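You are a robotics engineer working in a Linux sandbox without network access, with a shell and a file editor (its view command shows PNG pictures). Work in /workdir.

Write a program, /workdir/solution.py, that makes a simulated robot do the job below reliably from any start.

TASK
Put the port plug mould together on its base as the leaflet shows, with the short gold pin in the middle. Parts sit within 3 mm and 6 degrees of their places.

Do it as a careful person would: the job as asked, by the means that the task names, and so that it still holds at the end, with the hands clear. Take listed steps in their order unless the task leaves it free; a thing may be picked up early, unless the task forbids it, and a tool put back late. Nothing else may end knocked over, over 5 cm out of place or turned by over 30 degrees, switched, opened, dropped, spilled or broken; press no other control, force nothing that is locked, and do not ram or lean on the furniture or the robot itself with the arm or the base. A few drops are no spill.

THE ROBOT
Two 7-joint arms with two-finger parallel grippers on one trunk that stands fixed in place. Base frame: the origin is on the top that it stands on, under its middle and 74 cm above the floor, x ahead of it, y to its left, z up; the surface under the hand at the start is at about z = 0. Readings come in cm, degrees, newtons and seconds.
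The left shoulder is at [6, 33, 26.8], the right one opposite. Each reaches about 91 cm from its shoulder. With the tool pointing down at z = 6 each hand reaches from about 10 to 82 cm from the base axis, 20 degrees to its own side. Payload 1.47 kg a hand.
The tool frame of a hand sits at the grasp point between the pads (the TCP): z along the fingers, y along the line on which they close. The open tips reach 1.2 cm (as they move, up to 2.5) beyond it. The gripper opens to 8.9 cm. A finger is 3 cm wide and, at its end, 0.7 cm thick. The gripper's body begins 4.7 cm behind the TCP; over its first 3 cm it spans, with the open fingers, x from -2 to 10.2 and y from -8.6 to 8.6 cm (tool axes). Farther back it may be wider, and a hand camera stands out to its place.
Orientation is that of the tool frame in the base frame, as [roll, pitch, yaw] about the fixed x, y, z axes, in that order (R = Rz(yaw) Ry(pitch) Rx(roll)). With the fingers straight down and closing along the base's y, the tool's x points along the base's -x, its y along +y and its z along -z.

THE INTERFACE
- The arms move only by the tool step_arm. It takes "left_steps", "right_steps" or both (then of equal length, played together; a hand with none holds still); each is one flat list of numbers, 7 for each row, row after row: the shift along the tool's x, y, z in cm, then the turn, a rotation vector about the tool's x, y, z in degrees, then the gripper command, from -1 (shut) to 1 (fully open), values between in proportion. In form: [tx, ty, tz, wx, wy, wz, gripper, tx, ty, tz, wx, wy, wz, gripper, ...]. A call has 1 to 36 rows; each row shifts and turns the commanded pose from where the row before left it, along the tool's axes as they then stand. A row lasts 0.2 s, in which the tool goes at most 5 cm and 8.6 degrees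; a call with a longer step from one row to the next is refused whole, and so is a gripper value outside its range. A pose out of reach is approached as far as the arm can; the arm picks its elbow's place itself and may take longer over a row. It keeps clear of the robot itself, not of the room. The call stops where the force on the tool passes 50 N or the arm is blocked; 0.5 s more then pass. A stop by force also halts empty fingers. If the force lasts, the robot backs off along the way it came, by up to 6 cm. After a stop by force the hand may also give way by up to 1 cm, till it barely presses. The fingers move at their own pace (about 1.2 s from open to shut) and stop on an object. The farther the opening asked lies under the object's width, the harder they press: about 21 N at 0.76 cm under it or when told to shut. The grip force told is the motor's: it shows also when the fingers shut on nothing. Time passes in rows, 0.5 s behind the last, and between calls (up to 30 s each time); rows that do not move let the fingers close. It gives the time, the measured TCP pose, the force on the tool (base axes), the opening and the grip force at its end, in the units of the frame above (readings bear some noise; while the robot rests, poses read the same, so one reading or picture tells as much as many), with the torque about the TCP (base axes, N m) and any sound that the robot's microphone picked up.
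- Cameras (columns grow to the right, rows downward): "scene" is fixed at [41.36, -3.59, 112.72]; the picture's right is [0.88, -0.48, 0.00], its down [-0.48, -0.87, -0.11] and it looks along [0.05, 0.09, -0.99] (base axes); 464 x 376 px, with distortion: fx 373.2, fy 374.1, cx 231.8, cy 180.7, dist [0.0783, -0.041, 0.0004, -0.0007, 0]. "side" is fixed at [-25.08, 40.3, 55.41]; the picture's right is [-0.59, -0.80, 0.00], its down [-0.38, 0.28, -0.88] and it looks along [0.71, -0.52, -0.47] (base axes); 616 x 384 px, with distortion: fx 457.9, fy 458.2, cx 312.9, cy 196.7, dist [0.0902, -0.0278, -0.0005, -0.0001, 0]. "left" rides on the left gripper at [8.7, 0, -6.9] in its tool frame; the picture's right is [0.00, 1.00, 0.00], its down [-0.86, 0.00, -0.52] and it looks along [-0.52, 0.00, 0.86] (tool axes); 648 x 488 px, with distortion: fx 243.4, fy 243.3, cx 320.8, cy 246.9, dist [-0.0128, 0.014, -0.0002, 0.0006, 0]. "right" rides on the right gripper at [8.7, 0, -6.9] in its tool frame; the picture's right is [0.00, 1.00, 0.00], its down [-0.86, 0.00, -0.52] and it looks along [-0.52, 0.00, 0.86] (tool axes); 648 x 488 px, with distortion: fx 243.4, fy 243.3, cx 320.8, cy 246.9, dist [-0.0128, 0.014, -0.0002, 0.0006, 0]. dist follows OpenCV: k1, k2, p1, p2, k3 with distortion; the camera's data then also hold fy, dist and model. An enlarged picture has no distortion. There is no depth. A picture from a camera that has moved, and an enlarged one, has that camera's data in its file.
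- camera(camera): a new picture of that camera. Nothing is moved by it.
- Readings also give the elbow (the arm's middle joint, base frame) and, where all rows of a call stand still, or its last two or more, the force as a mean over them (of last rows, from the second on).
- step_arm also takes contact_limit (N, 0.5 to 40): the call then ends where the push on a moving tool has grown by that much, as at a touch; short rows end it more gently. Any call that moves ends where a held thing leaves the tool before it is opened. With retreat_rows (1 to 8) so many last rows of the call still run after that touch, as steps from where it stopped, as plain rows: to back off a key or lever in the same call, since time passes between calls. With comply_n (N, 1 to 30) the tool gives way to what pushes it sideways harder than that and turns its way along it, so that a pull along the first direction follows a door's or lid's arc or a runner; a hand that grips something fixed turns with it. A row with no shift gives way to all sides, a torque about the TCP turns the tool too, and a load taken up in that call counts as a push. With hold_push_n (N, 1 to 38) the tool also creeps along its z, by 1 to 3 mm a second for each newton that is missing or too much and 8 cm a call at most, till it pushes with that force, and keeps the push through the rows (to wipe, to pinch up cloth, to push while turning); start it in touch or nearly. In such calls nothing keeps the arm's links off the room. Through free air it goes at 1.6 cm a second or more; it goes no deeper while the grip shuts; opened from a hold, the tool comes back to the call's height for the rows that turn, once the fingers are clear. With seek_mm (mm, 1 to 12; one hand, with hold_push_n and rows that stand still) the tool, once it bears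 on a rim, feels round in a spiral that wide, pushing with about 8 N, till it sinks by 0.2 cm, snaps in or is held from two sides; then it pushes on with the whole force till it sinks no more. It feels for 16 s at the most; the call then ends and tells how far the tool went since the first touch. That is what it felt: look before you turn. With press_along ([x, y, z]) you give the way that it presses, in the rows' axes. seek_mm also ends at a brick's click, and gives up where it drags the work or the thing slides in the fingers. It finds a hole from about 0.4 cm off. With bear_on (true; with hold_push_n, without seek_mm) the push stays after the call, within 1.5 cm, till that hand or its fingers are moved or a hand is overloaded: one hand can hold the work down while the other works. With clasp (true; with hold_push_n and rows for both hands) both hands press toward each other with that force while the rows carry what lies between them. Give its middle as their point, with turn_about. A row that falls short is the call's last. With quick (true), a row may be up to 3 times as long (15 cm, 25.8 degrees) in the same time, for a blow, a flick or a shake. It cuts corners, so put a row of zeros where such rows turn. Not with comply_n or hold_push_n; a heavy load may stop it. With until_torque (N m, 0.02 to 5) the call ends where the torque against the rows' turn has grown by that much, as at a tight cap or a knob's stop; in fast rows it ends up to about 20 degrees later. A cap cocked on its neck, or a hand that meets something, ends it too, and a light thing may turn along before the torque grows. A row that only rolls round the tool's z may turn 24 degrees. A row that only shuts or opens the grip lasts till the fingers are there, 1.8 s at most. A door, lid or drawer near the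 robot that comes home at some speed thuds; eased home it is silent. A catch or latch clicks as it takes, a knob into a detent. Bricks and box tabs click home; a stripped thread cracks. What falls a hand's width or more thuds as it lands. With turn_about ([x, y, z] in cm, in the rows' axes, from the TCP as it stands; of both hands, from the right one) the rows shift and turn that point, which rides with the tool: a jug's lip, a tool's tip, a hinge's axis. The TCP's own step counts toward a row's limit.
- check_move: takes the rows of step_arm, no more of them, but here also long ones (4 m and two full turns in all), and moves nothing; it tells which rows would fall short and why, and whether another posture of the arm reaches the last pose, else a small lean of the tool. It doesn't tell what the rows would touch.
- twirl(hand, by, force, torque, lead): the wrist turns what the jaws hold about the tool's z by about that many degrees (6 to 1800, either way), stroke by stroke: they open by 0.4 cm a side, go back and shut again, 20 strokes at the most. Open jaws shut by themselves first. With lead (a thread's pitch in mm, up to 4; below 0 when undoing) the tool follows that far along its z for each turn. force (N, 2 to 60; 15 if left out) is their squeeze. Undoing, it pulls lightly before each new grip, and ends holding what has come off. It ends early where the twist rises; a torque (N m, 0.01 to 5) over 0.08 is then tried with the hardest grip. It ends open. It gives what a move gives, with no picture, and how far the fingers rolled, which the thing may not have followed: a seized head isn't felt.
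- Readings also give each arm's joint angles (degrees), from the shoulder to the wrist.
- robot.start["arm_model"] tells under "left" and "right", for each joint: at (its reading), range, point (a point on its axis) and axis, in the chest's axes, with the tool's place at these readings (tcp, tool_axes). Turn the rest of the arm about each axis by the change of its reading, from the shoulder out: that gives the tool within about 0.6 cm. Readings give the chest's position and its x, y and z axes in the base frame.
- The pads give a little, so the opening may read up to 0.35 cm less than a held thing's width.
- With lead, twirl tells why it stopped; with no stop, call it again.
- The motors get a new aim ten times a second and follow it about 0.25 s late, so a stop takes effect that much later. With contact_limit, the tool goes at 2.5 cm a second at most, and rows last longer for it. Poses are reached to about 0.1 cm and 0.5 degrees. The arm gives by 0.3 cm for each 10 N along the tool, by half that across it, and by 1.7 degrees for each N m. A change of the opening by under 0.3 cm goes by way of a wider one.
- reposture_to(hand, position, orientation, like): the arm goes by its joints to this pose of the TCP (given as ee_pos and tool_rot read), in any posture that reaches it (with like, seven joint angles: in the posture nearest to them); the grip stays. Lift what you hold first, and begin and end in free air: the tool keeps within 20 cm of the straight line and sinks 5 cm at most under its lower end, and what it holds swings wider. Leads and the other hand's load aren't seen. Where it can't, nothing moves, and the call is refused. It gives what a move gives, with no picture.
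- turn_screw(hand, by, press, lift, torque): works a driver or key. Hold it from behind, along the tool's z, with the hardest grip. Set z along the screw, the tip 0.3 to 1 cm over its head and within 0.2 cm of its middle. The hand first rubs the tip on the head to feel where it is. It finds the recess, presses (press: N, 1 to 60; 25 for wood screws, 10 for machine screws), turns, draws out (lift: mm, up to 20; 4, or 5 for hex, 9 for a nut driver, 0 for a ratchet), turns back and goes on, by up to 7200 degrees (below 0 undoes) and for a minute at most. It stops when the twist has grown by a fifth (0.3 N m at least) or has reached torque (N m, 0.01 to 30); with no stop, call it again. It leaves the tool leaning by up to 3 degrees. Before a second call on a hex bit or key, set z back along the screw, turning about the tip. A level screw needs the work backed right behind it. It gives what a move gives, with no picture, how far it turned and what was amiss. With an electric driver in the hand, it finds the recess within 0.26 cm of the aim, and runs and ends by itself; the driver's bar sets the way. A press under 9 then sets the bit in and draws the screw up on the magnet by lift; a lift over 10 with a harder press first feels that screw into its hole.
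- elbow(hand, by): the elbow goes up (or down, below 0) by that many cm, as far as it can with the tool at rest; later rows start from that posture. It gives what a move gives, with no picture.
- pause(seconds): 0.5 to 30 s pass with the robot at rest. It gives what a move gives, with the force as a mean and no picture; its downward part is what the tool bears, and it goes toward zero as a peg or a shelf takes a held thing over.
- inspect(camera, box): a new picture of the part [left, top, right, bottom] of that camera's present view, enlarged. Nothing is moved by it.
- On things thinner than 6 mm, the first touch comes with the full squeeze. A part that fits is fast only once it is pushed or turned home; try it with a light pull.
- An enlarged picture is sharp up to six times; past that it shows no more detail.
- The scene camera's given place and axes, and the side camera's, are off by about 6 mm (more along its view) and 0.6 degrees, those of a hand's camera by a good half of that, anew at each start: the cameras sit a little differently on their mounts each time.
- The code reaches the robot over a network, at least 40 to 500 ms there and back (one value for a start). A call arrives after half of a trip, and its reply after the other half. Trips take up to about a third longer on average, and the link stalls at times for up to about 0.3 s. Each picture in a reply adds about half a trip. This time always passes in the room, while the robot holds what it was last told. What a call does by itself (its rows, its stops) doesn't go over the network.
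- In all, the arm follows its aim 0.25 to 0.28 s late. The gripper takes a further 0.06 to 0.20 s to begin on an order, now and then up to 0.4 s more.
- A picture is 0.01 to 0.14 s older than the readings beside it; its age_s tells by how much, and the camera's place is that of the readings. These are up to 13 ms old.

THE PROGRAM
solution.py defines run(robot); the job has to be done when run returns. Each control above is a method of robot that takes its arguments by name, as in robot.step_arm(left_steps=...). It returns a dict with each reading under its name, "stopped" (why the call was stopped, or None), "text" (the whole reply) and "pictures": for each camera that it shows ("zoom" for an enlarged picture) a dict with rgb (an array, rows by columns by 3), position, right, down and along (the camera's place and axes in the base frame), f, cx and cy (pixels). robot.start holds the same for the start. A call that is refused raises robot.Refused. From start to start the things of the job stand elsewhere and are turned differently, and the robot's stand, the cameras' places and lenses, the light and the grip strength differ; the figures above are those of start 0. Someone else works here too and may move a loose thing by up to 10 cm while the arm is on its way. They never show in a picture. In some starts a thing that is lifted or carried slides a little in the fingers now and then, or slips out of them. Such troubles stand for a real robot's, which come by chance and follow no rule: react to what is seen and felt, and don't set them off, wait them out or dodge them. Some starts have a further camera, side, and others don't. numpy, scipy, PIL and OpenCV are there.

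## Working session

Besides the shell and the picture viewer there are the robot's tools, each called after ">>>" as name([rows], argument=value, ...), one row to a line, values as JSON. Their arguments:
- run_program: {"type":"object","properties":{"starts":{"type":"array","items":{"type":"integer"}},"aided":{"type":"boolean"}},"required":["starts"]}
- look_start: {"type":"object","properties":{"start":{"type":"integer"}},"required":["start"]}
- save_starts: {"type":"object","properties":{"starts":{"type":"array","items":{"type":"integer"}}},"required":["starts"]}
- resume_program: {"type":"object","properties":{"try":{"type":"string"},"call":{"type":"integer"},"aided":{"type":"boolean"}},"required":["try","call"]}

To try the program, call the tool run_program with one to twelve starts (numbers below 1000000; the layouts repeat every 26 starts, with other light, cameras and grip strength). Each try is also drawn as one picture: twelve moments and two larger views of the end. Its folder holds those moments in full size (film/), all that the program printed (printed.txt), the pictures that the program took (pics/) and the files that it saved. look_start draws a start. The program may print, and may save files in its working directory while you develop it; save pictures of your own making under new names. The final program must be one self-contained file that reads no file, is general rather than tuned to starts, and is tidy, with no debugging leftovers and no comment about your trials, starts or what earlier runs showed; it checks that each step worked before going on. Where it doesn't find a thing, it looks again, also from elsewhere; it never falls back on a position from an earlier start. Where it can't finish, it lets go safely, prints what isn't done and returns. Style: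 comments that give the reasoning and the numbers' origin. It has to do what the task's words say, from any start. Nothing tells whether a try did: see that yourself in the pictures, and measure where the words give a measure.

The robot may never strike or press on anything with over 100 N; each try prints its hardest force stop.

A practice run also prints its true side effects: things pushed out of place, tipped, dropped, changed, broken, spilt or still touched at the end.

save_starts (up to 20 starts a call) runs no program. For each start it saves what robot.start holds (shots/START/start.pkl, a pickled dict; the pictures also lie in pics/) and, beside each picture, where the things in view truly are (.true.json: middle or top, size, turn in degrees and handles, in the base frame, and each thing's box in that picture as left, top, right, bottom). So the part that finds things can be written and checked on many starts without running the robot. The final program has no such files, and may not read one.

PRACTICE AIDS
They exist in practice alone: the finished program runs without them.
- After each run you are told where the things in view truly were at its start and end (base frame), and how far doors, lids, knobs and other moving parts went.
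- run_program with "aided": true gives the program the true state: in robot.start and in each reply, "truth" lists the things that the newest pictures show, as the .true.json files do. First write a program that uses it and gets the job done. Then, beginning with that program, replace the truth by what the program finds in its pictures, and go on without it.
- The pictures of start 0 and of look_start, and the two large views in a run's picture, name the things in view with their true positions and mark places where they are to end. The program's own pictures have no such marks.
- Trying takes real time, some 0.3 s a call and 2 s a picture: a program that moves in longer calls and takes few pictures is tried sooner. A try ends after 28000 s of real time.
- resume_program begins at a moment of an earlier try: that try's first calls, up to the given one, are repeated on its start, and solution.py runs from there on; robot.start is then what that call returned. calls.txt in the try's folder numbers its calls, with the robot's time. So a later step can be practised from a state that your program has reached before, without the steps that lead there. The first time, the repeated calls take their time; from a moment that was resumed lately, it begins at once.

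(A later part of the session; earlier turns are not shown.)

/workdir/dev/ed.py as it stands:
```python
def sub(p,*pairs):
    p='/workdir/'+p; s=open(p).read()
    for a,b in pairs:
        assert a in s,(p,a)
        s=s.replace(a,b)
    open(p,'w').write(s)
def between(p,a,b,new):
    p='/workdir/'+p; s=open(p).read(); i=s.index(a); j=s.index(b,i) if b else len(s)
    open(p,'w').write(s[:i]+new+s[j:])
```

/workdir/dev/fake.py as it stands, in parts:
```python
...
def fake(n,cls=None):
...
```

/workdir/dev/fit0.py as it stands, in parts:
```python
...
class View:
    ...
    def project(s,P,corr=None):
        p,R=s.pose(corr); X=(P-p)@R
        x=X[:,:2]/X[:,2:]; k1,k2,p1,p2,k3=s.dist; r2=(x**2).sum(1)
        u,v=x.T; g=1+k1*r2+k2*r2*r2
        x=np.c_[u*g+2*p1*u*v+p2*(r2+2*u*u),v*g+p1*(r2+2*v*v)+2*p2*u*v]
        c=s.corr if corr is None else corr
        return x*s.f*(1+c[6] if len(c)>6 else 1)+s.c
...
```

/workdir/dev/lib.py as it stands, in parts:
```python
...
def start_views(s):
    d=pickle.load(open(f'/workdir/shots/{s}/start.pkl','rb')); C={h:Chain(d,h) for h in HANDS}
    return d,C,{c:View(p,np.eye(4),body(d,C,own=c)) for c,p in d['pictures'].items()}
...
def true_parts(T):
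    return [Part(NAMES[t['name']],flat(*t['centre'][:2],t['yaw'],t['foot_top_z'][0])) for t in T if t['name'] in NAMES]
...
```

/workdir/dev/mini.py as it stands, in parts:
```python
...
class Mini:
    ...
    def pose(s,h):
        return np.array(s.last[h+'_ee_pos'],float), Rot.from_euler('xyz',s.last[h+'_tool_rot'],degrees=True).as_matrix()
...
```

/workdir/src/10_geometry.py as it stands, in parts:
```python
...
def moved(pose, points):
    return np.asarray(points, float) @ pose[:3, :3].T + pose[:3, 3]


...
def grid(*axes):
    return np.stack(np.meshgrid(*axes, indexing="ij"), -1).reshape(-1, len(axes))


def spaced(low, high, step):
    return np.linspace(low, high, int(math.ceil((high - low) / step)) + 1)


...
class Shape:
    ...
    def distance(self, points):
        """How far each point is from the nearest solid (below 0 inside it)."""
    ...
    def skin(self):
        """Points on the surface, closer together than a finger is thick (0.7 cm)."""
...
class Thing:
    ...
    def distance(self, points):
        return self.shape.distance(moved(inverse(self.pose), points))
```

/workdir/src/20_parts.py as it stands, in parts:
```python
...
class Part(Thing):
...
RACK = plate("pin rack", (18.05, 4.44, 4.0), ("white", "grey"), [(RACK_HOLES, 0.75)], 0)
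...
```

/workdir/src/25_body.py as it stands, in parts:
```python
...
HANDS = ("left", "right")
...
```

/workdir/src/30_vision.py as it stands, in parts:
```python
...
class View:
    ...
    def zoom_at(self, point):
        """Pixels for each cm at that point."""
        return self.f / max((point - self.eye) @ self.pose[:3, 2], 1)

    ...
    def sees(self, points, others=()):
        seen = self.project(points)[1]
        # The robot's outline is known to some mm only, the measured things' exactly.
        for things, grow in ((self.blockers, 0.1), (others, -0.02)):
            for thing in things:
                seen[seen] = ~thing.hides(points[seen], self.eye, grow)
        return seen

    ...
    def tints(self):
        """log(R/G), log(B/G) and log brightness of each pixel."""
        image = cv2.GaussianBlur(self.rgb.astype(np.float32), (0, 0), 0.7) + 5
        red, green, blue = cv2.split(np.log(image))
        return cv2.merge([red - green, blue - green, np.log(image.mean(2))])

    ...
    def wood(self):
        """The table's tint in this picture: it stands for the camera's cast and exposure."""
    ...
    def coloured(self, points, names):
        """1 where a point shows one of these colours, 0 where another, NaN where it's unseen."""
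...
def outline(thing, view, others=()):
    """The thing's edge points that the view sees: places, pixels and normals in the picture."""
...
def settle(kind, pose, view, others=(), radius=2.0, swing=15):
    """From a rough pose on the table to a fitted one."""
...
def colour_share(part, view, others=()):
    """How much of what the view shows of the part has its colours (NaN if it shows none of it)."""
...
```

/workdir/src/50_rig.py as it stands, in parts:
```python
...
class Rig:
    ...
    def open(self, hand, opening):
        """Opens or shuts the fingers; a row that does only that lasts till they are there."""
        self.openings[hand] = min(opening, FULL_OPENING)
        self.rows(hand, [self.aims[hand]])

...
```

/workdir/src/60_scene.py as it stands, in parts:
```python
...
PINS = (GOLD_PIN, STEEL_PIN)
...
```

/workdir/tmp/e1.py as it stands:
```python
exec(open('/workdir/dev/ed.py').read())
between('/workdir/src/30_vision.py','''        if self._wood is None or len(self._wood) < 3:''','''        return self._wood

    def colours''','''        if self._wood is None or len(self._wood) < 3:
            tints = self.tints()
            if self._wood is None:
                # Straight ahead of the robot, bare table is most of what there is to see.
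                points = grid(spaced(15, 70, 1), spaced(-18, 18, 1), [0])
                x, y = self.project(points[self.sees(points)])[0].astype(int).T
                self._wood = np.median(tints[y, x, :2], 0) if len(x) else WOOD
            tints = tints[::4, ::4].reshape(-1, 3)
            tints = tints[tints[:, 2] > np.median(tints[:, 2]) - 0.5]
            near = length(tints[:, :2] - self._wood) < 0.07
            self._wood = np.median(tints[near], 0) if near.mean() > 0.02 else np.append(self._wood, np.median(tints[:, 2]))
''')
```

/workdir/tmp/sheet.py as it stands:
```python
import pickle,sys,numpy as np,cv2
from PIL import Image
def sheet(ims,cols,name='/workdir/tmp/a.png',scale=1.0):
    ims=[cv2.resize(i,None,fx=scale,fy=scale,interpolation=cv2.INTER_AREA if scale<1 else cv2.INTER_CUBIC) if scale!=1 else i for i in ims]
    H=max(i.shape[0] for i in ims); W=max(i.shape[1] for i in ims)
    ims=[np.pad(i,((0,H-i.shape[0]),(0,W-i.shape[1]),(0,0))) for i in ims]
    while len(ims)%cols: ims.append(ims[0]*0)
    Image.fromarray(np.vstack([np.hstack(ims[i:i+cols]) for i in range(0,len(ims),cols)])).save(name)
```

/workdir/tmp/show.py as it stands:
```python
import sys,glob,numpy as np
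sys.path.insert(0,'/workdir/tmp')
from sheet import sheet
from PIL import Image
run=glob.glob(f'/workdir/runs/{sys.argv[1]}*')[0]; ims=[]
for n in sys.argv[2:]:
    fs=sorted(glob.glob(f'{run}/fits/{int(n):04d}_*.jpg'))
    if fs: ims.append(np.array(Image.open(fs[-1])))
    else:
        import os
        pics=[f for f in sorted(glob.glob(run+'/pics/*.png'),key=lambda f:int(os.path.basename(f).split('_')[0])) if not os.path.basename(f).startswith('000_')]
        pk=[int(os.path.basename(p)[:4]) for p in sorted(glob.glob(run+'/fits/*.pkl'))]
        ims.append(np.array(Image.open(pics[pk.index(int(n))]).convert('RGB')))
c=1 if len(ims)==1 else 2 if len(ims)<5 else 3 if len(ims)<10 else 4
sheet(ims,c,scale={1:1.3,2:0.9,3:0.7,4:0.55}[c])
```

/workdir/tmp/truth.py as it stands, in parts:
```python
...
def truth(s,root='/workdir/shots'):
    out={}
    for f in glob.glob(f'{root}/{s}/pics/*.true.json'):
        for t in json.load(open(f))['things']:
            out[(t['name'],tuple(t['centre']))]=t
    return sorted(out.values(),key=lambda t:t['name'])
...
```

```bash
cd /workdir; export OMP_NUM_THREADS=1; sed -i "s#'/workdir/src/#'src/#" tmp/e1.py; python3 tmp/e1.py; cat > tmp/t44.py <<'E'
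exec(open('/workdir/dev/fake.py').read())
out=[]
for n in range(int(sys.argv[1]),int(sys.argv[2])):
    s=fake(n%26); d,C,V=start_views(n); parts=true_parts(truth(n))
    for c in HANDS:
        v=V[c]; v.blockers+=s.room; w=v.wood.copy()
        pts=moved(s.table,grid(spaced(-55,55,1),spaced(-35,45,1),[0])); others=parts+[s.base]+[p for p in s.loose if p.kind is RACK]
        pts=pts[np.min([p.distance(pts) for p in others+s.room],0)>2]; pts=pts[v.sees(pts,others)]
        ws=np.nanmean(v.coloured(pts,('wood',))); res=[]
        for p in parts+[s.loose[-1]]:
            if p.kind in PINS: continue
            o=[q for q in others if q is not p]
            if len(outline(p,v,o)[0])<30 or v.zoom_at(p.pose[:3,3])<4: continue
            f=settle(p.kind,p.pose,v,o,radius=0.8,swing=3); q=Part(p.kind,f.pose); cs=colour_share(q,v,o)
            loc=q.shape.skin(); loc=loc[loc[:,2]>q.kind.height-0.3]*(0.8,0.8,1); P=moved(q.pose,loc); P=P[v.sees(P,o)]
            if len(P)<3: continue
            x,y=v.project(P)[0].round().astype(int).T; t=np.median(v.tints()[y,x],0)-w
            out.append((n,c,p.kind.name,f.share,cs,t,w))
            if cs<0.5 and f.share>0.6: res.append(f'{p.kind.name} {cs:.2f} {t.round(2)}')
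        print(n,c,w.round(2),f'wood {ws:.2f}',*res,flush=True)
pickle.dump(out,open(f'/workdir/tmp/col{sys.argv[1]}.pkl','wb'))
E
(python3 tmp/t44.py 0 43 > tmp/o1.txt 2>&1 & python3 tmp/t44.py 43 86 > tmp/o2.txt 2>&1; wait); cat tmp/o1.txt tmp/o2.txt | awk '{ if ($0 ~ /wood 0\.[0-8]/ || length($0)>60) print }' | cut -c1-260
```

```text
1 left [ 0.17 -0.27  5.  ] wood 1.00 core insert 0.46 [ 0.23 -0.09 -0.16]
2 left [ 0.18 -0.25  4.86] wood 1.00 core insert 0.32 [ 0.18 -0.1  -0.36]
2 right [ 0.24 -0.3   4.97] wood 1.00 core insert 0.40 [ 0.21 -0.11 -0.33]
3 left [ 0.2  -0.29  5.07] wood 1.00 core insert 0.27 [ 0.05 -0.    0.04]
5 right [ 0.21 -0.27  5.01] wood 1.00 core insert 0.19 [ 0.14 -0.1  -0.08]
6 right [ 0.18 -0.24  4.9 ] wood 1.00 core insert 0.00 [-0.    0.12  0.18]
7 right [ 0.27 -0.38  4.96] wood 1.00 core insert 0.32 [ 0.21 -0.13 -0.36]
10 left [ 0.26 -0.34  5.08] wood 1.00 core insert 0.33 [ 0.16 -0.14 -0.25]
10 right [ 0.24 -0.33  4.89] wood 0.99 core insert 0.00 [-0.09  0.21  0.28] spring 0.40 [ 0.   -0.38 -0.2 ]
13 left [ 0.21 -0.3   4.96] wood 1.00 spring 0.30 [-0.05 -0.35  0.05]
13 right [ 0.21 -0.27  4.89] wood 0.99 core insert 0.04 [ 0.07 -0.05  0.07]
14 left [ 0.2  -0.31  5.1 ] wood 1.00 core insert 0.10 [ 0.18 -0.1  -0.11]
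16 right [ 0.21 -0.29  4.88] wood 0.99 core insert 0.00 [-0.1   0.2   0.42]
17 right [ 0.18 -0.25  4.91] wood 1.00 core insert 0.23 [ 0.1  -0.08 -0.01]
19 left [ 0.22 -0.32  4.98] wood 1.00 core insert 0.00 [-0.06  0.06  0.22]
19 right [ 0.23 -0.35  4.9 ] wood 0.99 core insert 0.33 [ 0.16 -0.08 -0.46]
24 right [ 0.25 -0.32  4.87] wood 1.00 core insert 0.15 [ 0.12 -0.07 -0.04]
25 left [ 0.22 -0.29  4.96] wood 1.00 core insert 0.35 [ 0.15 -0.11 -0.21]
28 left [ 0.25 -0.31  4.84] wood 1.00 core insert 0.24 [ 0.17 -0.11 -0.31]
28 right [ 0.23 -0.34  4.79] wood 1.00 core insert 0.40 [ 0.2  -0.13 -0.43] core insert 0.32 [ 0.18 -0.11 -0.36]
29 left [ 0.16 -0.24  5.15] wood 1.00 core insert 0.11 [ 0.02 -0.03 -0.01] core insert 0.08 [0.   0.08 0.03]
31 left [ 0.31 -0.4   5.15] wood 0.99 core insert 0.23 [ 0.16 -0.12 -0.21] cover plate 0.16 [0.1  0.25 0.11]
31 right [ 0.26 -0.35  5.07] wood 1.00 core insert 0.36 [ 0.17 -0.11 -0.21]
32 left [ 0.24 -0.35  5.26] wood 1.00 cover plate 0.08 [0.03 0.23 0.09]
36 right [ 0.21 -0.25  4.88] wood 1.00 core insert 0.00 [-0.04  0.09  0.2 ]
37 left [ 0.21 -0.26  5.08] wood 1.00 core insert 0.45 [ 0.22 -0.1  -0.23] spring 0.30 [-0.04 -0.32 -0.02]
38 right [ 0.18 -0.24  5.05] wood 1.00 core insert 0.15 [ 0.14 -0.11 -0.05]
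39 right [ 0.18 -0.24  4.9 ] wood 1.00 core insert 0.35 [ 0.18 -0.1  -0.04]
40 left [ 0.23 -0.39  4.88] wood 1.00 locating ring 0.38 [-0.    0.05 -1.35]
42 right [ 0.26 -0.35  4.8 ] wood 1.00 core insert 0.00 [-0.14  0.22  0.46]
45 left [ 0.15 -0.25  5.07] wood 1.00 core insert 0.07 [-0.    0.03 -0.01]
51 left [ 0.23 -0.33  5.05] wood 0.99 core insert 0.28 [ 0.17 -0.09 -0.26]
54 left [ 0.28 -0.34  4.82] wood 0.99 core insert 0.44 [ 0.23 -0.12 -0.46]
54 right [ 0.22 -0.35  4.77] wood 0.99 core insert 0.36 [ 0.19 -0.11 -0.41] core insert 0.40 [ 0.2  -0.1  -0.39]
56 left [ 0.23 -0.34  4.91] wood 1.00 core insert 0.32 [ 0.21 -0.08 -0.24]
60 left [ 0.24 -0.34  4.97] wood 1.00 core insert 0.37 [ 0.23 -0.1  -0.33] core insert 0.20 [ 0.21 -0.05 -0.1 ]
62 right [ 0.22 -0.32  5.01] wood 1.00 core insert 0.00 [-0.06  0.07  0.23] spring 0.40 [ 0.01 -0.37 -0.18]
64 right [ 0.22 -0.28  5.12] wood 0.99 core insert 0.19 [ 0.1  -0.1   0.07]
65 right [ 0.12 -0.21  4.97] wood 0.99 core insert 0.19 [ 0.16 -0.1  -0.07]
66 left [ 0.21 -0.26  4.94] wood 1.00 core insert 0.10 [ 0.14 -0.08  0.06]
68 right [ 0.2  -0.27  5.03] wood 1.00 core insert 0.00 [-0.12  0.17  0.37]
71 left [ 0.19 -0.22  4.91] wood 0.99 core insert 0.21 [-0.01  0.01 -0.01]
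73 left [ 0.26 -0.36  4.91] wood 1.00 core insert 0.28 [ 0.24 -0.06 -0.25]
74 right [ 0.22 -0.31  5.18] wood 1.00 core insert 0.04 [-0.03  0.1  -0.01] core insert 0.16 [ 0.1  -0.07 -0.2 ]
76 right [ 0.21 -0.3   4.83] wood 1.00 core insert 0.15 [ 0.09 -0.06  0.07]
80 right [ 0.23 -0.32  4.97] wood 1.00 core insert 0.40 [ 0.21 -0.12 -0.31]
83 right [ 0.22 -0.3   4.92] wood 1.00 core insert 0.04 [ 0.04 -0.03 -0.01]
84 right [ 0.2  -0.24  5.03] wood 1.00 core insert 0.00 [-0.07  0.05  0.21]
85 left [ 0.24 -0.29  4.83] wood 1.00 core insert 0.38 [ 0.17 -0.08 -0.27]
85 right [ 0.17 -0.26  5.07] wood 1.00 core insert 0.00 [ 0.14 -0.09 -0.31]
```

```bash
cd /workdir; python3 tmp/show.py 015_start30 61 62 84 85 569 392; grep -n "fit " runs/015_start30/log.txt | awk -F'share ' '{split($2,a," "); if (a[1]>0.6) print}' | sed 's/.*fit \([a-z_]*\) .*(\([-0-9]*\)\.[0-9]*,\([-0-9]*\)\..*/\1 \2 \3/' | sort | uniq -c | sort -k2 | awk '{printf "%s:%s(%s,%s) ",$1,$2,$3,$4}'
```

```text
37:base(40,-0) 1:base(40,-1) 1:base(41,-0) 3:cavity_plate(4,-15) 1:cavity_plate(5,-16) 16:core_insert(42,-15) 9:core_plate(24,11) 3:core_plate(40,-0) 6:cover_plate(16,0) 6:ejector_pin(38,-0) 6:ejector_pin(42,-0) 8:ejector_pin(51,15) 2:ejector_pin(52,15) 11:ejector_pin(60,12) 5:ejector_plate(0,20) 9:ejector_plate(22,-12) 14:ejector_plate(40,-0) 6:ejector_plate(8,16) 4:gold_pin(40,-0) 9:gold_pin(56,13) 3:gold_pin(60,12) 1:locating_ring(37,-16) 1:locating_ring(38,-15) 2:locating_ring(86,9) 1:other(38,22) 1:pin_rack(58,12) 6:pin_rack(58,13) 5:retainer_plate(10,13) 4:retainer_plate(19,9) 3:retainer_plate(40,-0) 8:retainer_plate(58,-26) 3:spacer_block(34,-0) 10:spacer_block(35,-13) 3:spacer_block(46,-0) 6:spacer_block(74,26) 4:spring(36,-0) 2:spring(37,-0) 6:spring(44,-0) 1:spring(47,-11) 7:spring(48,-11) 7:spring(48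,-12) 9:spring(75,-4) 3:spring(76,-4) 5:sprue_bush(48,-19) 
```

View /workdir/tmp/a.png

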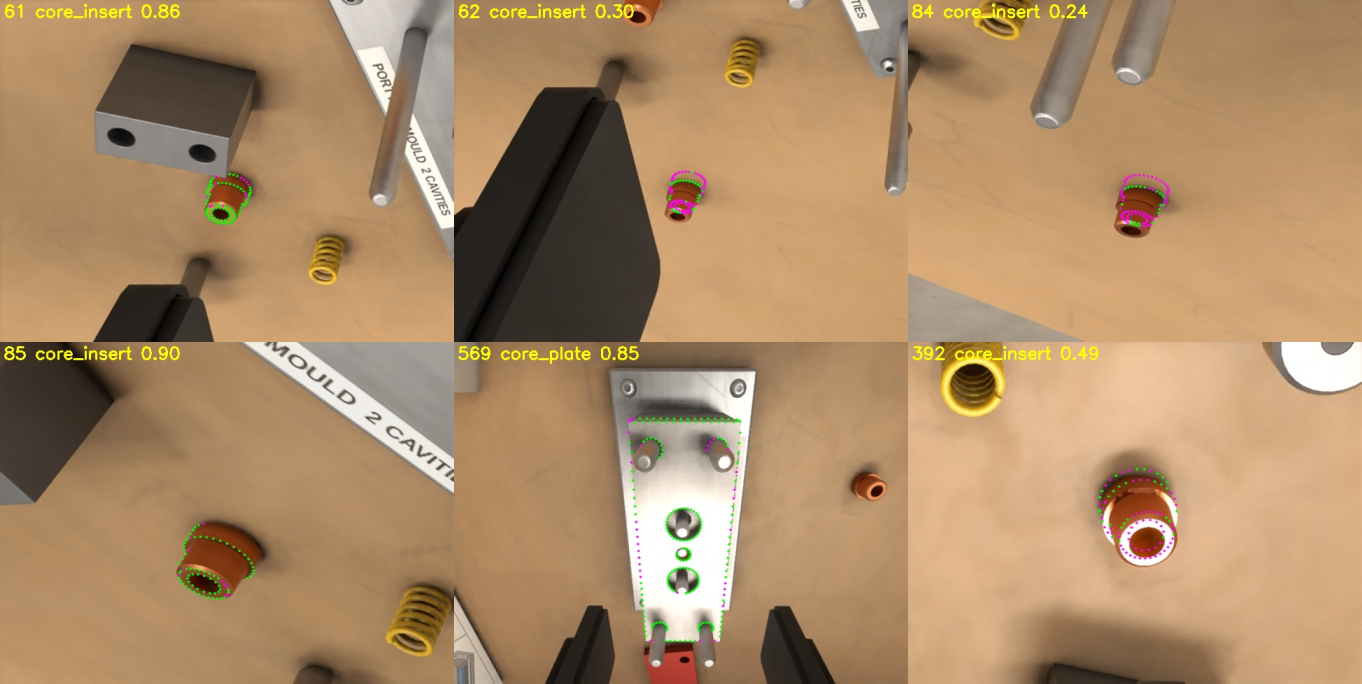

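```bash
cd /workdir; for r in runs/013* runs/014* runs/015*; do echo "$(basename $r): carries $(grep -c gripped $r/log.txt)  $(grep -E 'gripped|SLID|held thing left|not in the fingers' $r/log.txt | awk '/gripped/{g=$5" "$6; t=substr($2,2); next} /SLID/{printf "[slid %s +%ds] ", g, substr($2,2)-t; next} /SETBACK/{printf "[OUT %s +%ds] ", g, substr($2,2)-t}')"; done; grep -v "\] fit " runs/015_start35/log.txt | grep -B6 -A6 "held thing left" | cut -c1-240 | head -40
```

```text
013_start16: carries 0  
014_start0: carries 17  [slid cover plate +4s] [slid gold pin +3s] [slid gold pin +10s] [slid gold pin +40s] [slid ejector pin +4s] [slid ejector pin +13s] [slid ejector pin +3s] [slid ejector pin +56s] [slid ejector pin +70s] [slid spring 1.56 +4s] [slid spring 1.56 +11s] [slid spring 1.61 +5s] [slid spacer block +4s] [slid spacer block +5s] [slid spacer block +4s] [slid cover plate +3s] [slid sprue bush +4s] [slid locating ring +4s] 
014_start10: carries 3  [slid gold pin +5s] 
014_start16: carries 5  [slid ejector plate +7s] [slid gold pin +7s] [slid gold pin +17s] [slid ejector pin +4s] [slid ejector pin +4s] [slid retainer plate +5s] [slid retainer plate +80s] [slid retainer plate +95s] [slid retainer plate +123s] [slid retainer plate +146s] [slid retainer plate +209s] [OUT retainer plate +232s] 
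014_start18: carries 3  [slid ejector plate +4s] [slid gold pin +6s] [slid spacer block +5s] 
014_start20: carries 6  [slid gold pin +4s] [slid gold pin +13s] [slid gold pin +80s] [slid gold pin +6s] [slid ejector pin +4s] [slid ejector pin +4s] [slid ejector pin +4s] 
014_start9: carries 7  [slid gold pin +6s] [slid gold pin +15s] [slid ejector pin +5s] [slid ejector pin +4s] [slid ejector pin +49s] [slid ejector pin +59s] 
015_start27: carries 5  
015_start28: carries 7  
015_start29: carries 13  
015_start30: carries 12  [slid retainer plate +7s] [slid ejector plate +11s] 
015_start31: carries 0  
015_start33: carries 5  
015_start35: carries 6  [slid ejector pin +9s] [OUT retainer plate +10s] 
015_start36: carries 5  
015_start42: carries 17  
015_start44: carries 17  [slid spring 1.63 +5s] 
015_start46: carries 14  [slid ejector plate +10s] [OUT spacer block +3s] [OUT spacer block +5s] [slid core plate +10s] [OUT core insert +7s] 
015_start50: carries 17  [OUT spacer block +2s] [slid sprue bush +9s] 
[259 t372 c22] rows r n1 {'contact_limit': 4} (68.94,-13.22,2.52 yaw90.4 lean0.1) off [-0.06 -0.01  0.06] [-0.1  -0.    0.06] F [0.0, 0.1, -0.3] w 7.08 q [ 16  51   2  75  -2  54 -72] 
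[262 t377 c22] rows r n1  (68.96,-13.22,2.54 yaw90.4 lean0.1) off [-0.03 -0.01  0.07] [-0.08 -0.1   0.05] F [0.7, 0.0, 2.5] w 5.59 q [ 16  51   2  75  -2  54 -72] 
[262 t377 c22] gripped retainer plate 5.59 27.7 [0.   0.   0.07]
[263 t379 c22] rows r n4  (69.00,-13.19,4.20 yaw90.4 lean0.1) off [ 0.01  0.02 -0.09] [-0.08 -0.    0.04] F [0.1, -0.7, -1.9] w 5.59 q [ 16  50   2  74  -2  56 -72] 
[264 t382 c22] rows r n9  (68.99,-13.19,16.93 yaw90.4 lean0.0) off [ 0.    0.02 -0.04] [0.02 0.   0.04] F [-0.6, 0.1, -0.9] w 5.59 q [ 16  42   3  66  -2  72 -72] 
[266 t383 c22] hold [-0.01 -0.01  0.02] [ 0.03  0.02 -0.03] 1.00 
[267 t387 c22] swing r x1 (40.24,0.49,17.07 yaw2.1 lean0.4) off [0. 0. 0.] q [ 44   6   0 120   0  55  42] dq [ 0  1  0 -1  0  1 -3] F [-0.1, 0.1, -0.2] w 2.25 stopped (right hand): the held thing left the tool; the commanded pose is now th
[267 t387 c22] SETBACK stopped (right hand): the held thing left the tool; the commanded pose is now the measured one
[269 t391 c22] rows r n1  (40.30,0.55,17.14 yaw2.2 lean0.3) off [0.06 0.06 0.07] [0.3  0.01 0.1 ] F [-0.4, -0.4, -0.3] w 8.9 q [ 44   6   0 120   0  55  42] 
[271 t392 c23] seated retainer plate [-0.01 -0.03  0.01] 0.3269230769230769 104 0.0
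[272 t394 c23] swing r x1 (43.62,-0.61,17.25 yaw-15.3 lean0.2) off [ 0.04 -0.03  0.02] q [ 43   8  -2 116   0  55  56] dq [ 2  0 -2  0  0  0  0] F [-0.9, 0.0, 0.1] w 8.9 
[274 t395 c23] seated retainer plate [ 0.02  0.07 -0.12] 0.5467625899280576 139 0.0
[275 t399 c23] swing r x1 (40.53,4.59,17.21 yaw75.2 lean0.2) off [-0.04 -0.01 -0.02] q [ 45  11   3 113  -1  56 -27] dq [-3  0  3  0 -1  0  1] F [-0.1, -0.3, 0.3] w 8.9 
[277 t400 c23] seated retainer plate [ 0.05  0.02 -0.04] 0.3888888888888889 144 0.032520324
```

```bash
cd /workdir; python3 -c "
import json;d=json.load(open('shots/31/pics/000_right.true.json'));print({k:v for k,v in d.items() if k!='things'});print(d['things'][0]);print(d['things'][5])"; grep -v "\] fit " runs/015_start46/log.txt | grep -E "SETBACK|MOVE|gripped" | cut -c1-200 | tail -22; ls runs/015_start46/fits | tail -3; cat dev/exp5.py | head -20
```

```text
{'time_s': 0.0}
{'name': 'ejector plate', 'centre': [69.2, 5.4, 0.6], 'size': [9.4, 5.6, 1.2], 'yaw': 161.0, 'tilt': 0, 'foot_top_z': [0.0, 1.2], 'box': [345, 296, 382, 329]}
{'name': 'sprue puller', 'centre': [34.2, -12.8, 5.4], 'size': [1.4, 1.4, 5.6], 'yaw': 163.0, 'tilt': 0, 'foot_top_z': [2.6, 8.2], 'box': [267, 171, 280, 185]}
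[265 t351 c25] === MOVE spring left (9.78,-0.89,0.00 yaw0.0 lean0.0) tool (10.07,-0.97,3.39 yaw-15.0 lean15.0) seat
[278 t372 c25] gripped spring 1.52 23.0 [ 0.09  0.   -0.01]
[301 t405 c27] === MOVE spring right (11.93,20.06,-0.00 yaw-0.0 lean0.0) tool (12.20,19.91,3.39 yaw-30.0 lean15.0) seat
[315 t432 c28] gripped spring 1.5 23.0 [-0.04  0.    0.09]
[338 t464 c29] === MOVE spacer block right (47.51,5.38,-0.00 yaw147.0 lean0.0) tool (47.51,5.38,5.39 yaw-33.0 lean0.0) seat
[351 t485 c30] gripped spacer block 5.59 22.1 [0.08 0.   0.04]
[374 t518 c31] === MOVE spacer block left (11.06,-19.48,-0.01 yaw15.8 lean0.0) tool (11.27,-19.42,5.40 yaw15.8 lean15.0) seat
[392 t544 c33] gripped spacer block 5.6 23.0 [-0.03  0.    0.01]
[393 t547 c33] SETBACK stopped in row 6 (left hand): the held thing left the tool; the commanded pose is now the measured one
[402 t560 c35] === MOVE spacer block left (11.10,-19.50,-0.03 yaw14.8 lean0.0) tool (11.32,-19.44,5.40 yaw14.8 lean15.0) seat
[420 t589 c36] gripped spacer block 5.6 23.0 [-0.    0.    0.03]
[422 t594 c36] SETBACK stopped in row 10 (left hand): the held thing left the tool; the commanded pose is now the measured one
[430 t601 c39] === MOVE spacer block left (12.92,-17.29,-0.02 yaw15.1 lean0.0) tool (13.14,-17.23,5.40 yaw15.1 lean15.0) seat
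[442 t622 c40] gripped spacer block 5.61 22.3 [-0.12  0.    0.06]
[465 t657 c40] === MOVE core plate left (69.73,21.84,0.06 yaw119.5 lean0.0) tool (69.73,21.85,2.49 yaw-60.5 lean0.0) seat
[477 t678 c41] gripped core plate 5.59 23.0 [0.1  0.   0.02]
[500 t709 c42] === MOVE core insert left (39.53,3.25,0.00 yaw0.0 lean0.0) tool (39.53,3.25,3.63 yaw-135.0 lean0.0) seat
[514 t729 c43] gripped core insert 1.68 22.1 [-0.05  0.   -0.07]
[519 t736 c43] SETBACK the core insert is not in the fingers
[529 t749 c44] === MOVE core insert left (21.21,-0.76,0.00 yaw-0.0 lean0.0) tool (21.21,-0.76,3.63 yaw-45.0 lean0.0) seat
[545 t771 c45] gripped core insert 1.59 23.2 [-0.05  0.    0.03]
[577 t809 c1877] SETBACK no way to take up the core insert
0577_0429_core_insert.jpg
0577_0430_core_insert.jpg
0577_0431_core_insert.jpg
# ---- experiment: fine positioning in free air ----
def run(robot):
    job = Job(robot); rig = job.rig
    job.find_room()
    rng = np.random.default_rng(1); rec=[]
    def do(hand, poses, tag, **k):
        rig.rows(hand, poses, **k); rec.append((tag, hand, rig.aims[hand].copy(), rig.tool(hand), rig.posture(hand)))
    for hand in HANDS:
        job.park(HANDS[hand=="left"])
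        tools = np.array([job.table @ flat(0,0,y,20) @ DOWN for y in (0,180)])
        opts = job.space(hand, other_parked=True).postures(tools, gripper(8), rig.posture(hand))
        job.travel(hand, opts[0][2])
        home = rig.aims[hand]
        # a staircase of small lateral steps
        for axis in (0,1):
            for s in [0.04]*6+[-0.04]*12+[0.04]*6:
                d=np.zeros(3); d[axis]=s
                do(hand,[shift(*d)@rig.aims[hand]],f'stair{axis}')
        for variant in ('lat','bob','slow'):
            for trial in range(5):
```

```bash
cd /workdir; sed -n '/^\[519 /,$p' runs/015_start46/log.txt | grep -E "core_insert|MOVE|SETBACK|seated" | cut -c1-170 | awk '/fit/{split($0,a,"share "); if (a[2]+0<0.5) next} {print}' | tail -32; python3 tmp/show.py 015_start46 523 525 576 577
```

```text
[519 t736 c43] SETBACK the core insert is not in the fingers
[523 t741 c43] seated core insert [ 0.02  0.   -0.  ] 0.4155844155844156 77 0.0
[526 t744 c43] seated core insert [ 0.03  0.01 -0.  ] 0.3076923076923077 78 0.0
[529 t749 c43] seated core insert [-0.03  0.02 -0.  ] 0.3246753246753247 77 0.0
[529 t749 c44] === MOVE core insert left (21.21,-0.76,0.00 yaw-0.0 lean0.0) tool (21.21,-0.76,3.63 yaw-45.0 lean0.0) seat
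[533 t755 c44] fit core_insert [533] (21.24,-0.80,0.00 yaw-0.0 lean0.0) d [ 0.03 -0.04 -0.  ] [ 0.  0. -0.] share 0.62 n101
[538 t755 c45] fit core_insert [538] (21.23,-0.78,0.00 yaw-0.0 lean0.0) d [-0.07  0.07  0.  ] [-0. -0.  0.] share 0.95 n101
[538 t755 c45] fit core_insert [538] (21.23,-0.78,0.00 yaw-0.0 lean0.0) d [ 0.1 -0.1  0. ] [-0. -0.  0.] share 0.95 n101
[541 t766 c45] fit core_insert [541] (21.22,-0.75,0.00 yaw-0.0 lean0.0) d [-0.01  0.02  0.  ] [-0. -0. -0.] share 0.97 n100
[544 t769 c45] fit core_insert [544] (21.24,-0.75,0.00 yaw135.0 lean0.0) d [0.01 0.01 0.  ] [-0. -0. -0.] share 0.98 n100
[549 t776 c45] fit core_insert [549] (21.16,-0.64,14.57 yaw135.0 lean0.0) d [-0.01 -0.01  0.01] [-0.02 -0.03  0.  ] share 0.97 n64
[552 t780 c45] fit core_insert [552] (36.06,15.56,14.48 yaw-135.1 lean0.3) d [0. 0. 0.] [ 0.04 -0.05  0.  ] share 0.97 n62
[556 t784 c45] fit core_insert [556] (36.11,15.56,10.43 yaw-135.1 lean0.3) d [0. 0. 0.] [ 0.02 -0.02  0.  ] share 0.98 n62
[572 t804 c45] fit core_insert [572] (36.05,15.66,7.23 yaw-135.1 lean0.0) d [-0.05  0.03  0.  ] [-0. -0. -0.] share 0.77 n77
[572 t804 c46] seated core insert [ 0.01 -0.06  0.  ] 0.7662337662337663 77 1.0
[577 t809 c47] fit core_insert [577] (49.90,20.31,1.11 yaw97.1 lean81.0) d [-0.05 -0.06 -0.  ] [ 0.    0.   -0.36] share 0.62 n96
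[577 t809 c47] fit core_insert [577] (51.26,19.03,1.11 yaw9.6 lean81.0) d [-0.08  0.05  0.  ] [-0.    0.    2.06] share 0.58 n78
[577 t809 c47] fit core_insert [577] (51.20,19.40,1.11 yaw8.4 lean81.0) d [-0.01  0.04  0.  ] [-0.   -0.    0.85] share 0.53 n74
[577 t809 c1877] SETBACK no way to take up the core insertTraceback (most recent call last):
  File "/workdir/tmp/show.py", line 13, in <module>
    ims.append(np.array(Image.open(pics[pk.index(int(n))]).convert('RGB')))
                                        ~~~~~~~~^^^^^^^^
ValueError: 525 is not in list
```

View /workdir/tmp/a.png

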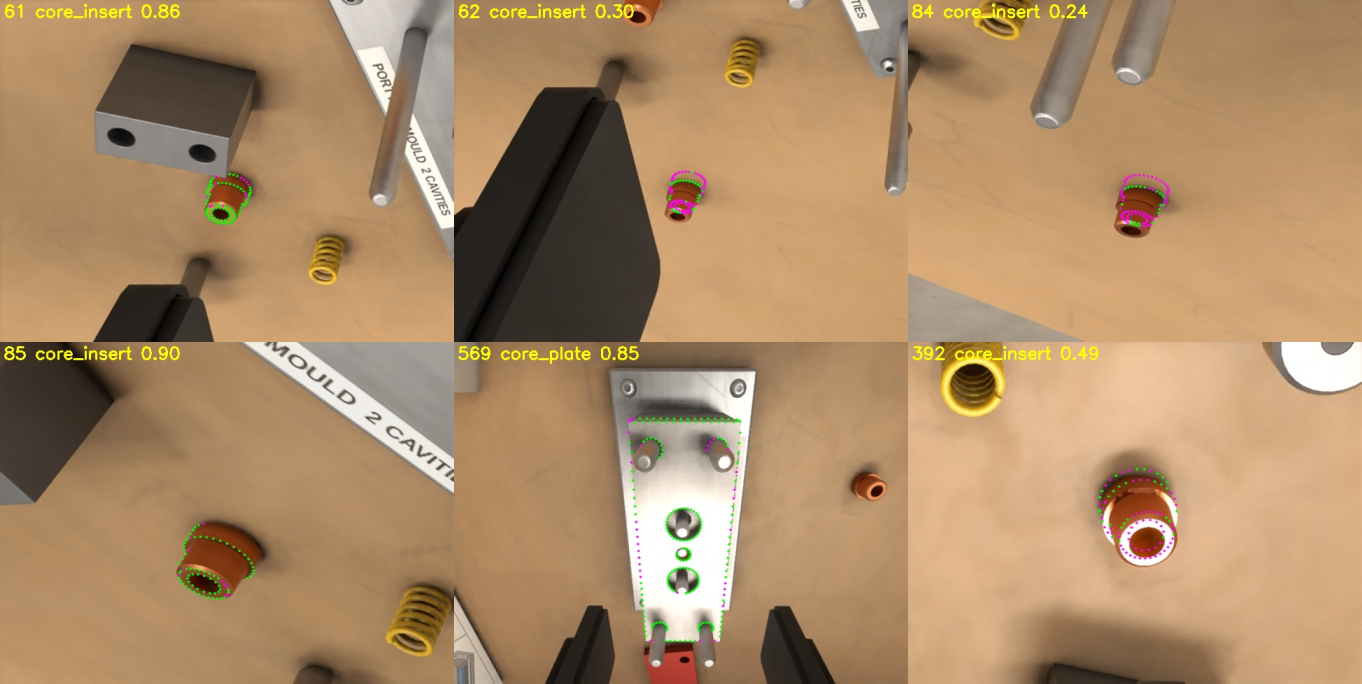

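```bash
cd /workdir; python3 - <<'E'
import sys,glob,numpy as np
sys.path.insert(0,'tmp')
from sheet import sheet
from PIL import Image
fs=sorted(glob.glob('runs/015_start46/fits/0577_*.jpg'))[:1]+[sorted(glob.glob(f'runs/015_start46/fits/{n:04d}_*.jpg'))[-1] for n in (523,526,572)]
sheet([np.array(Image.open(f)) for f in fs],2,scale=0.8)
E
```

```text
(no output)
```

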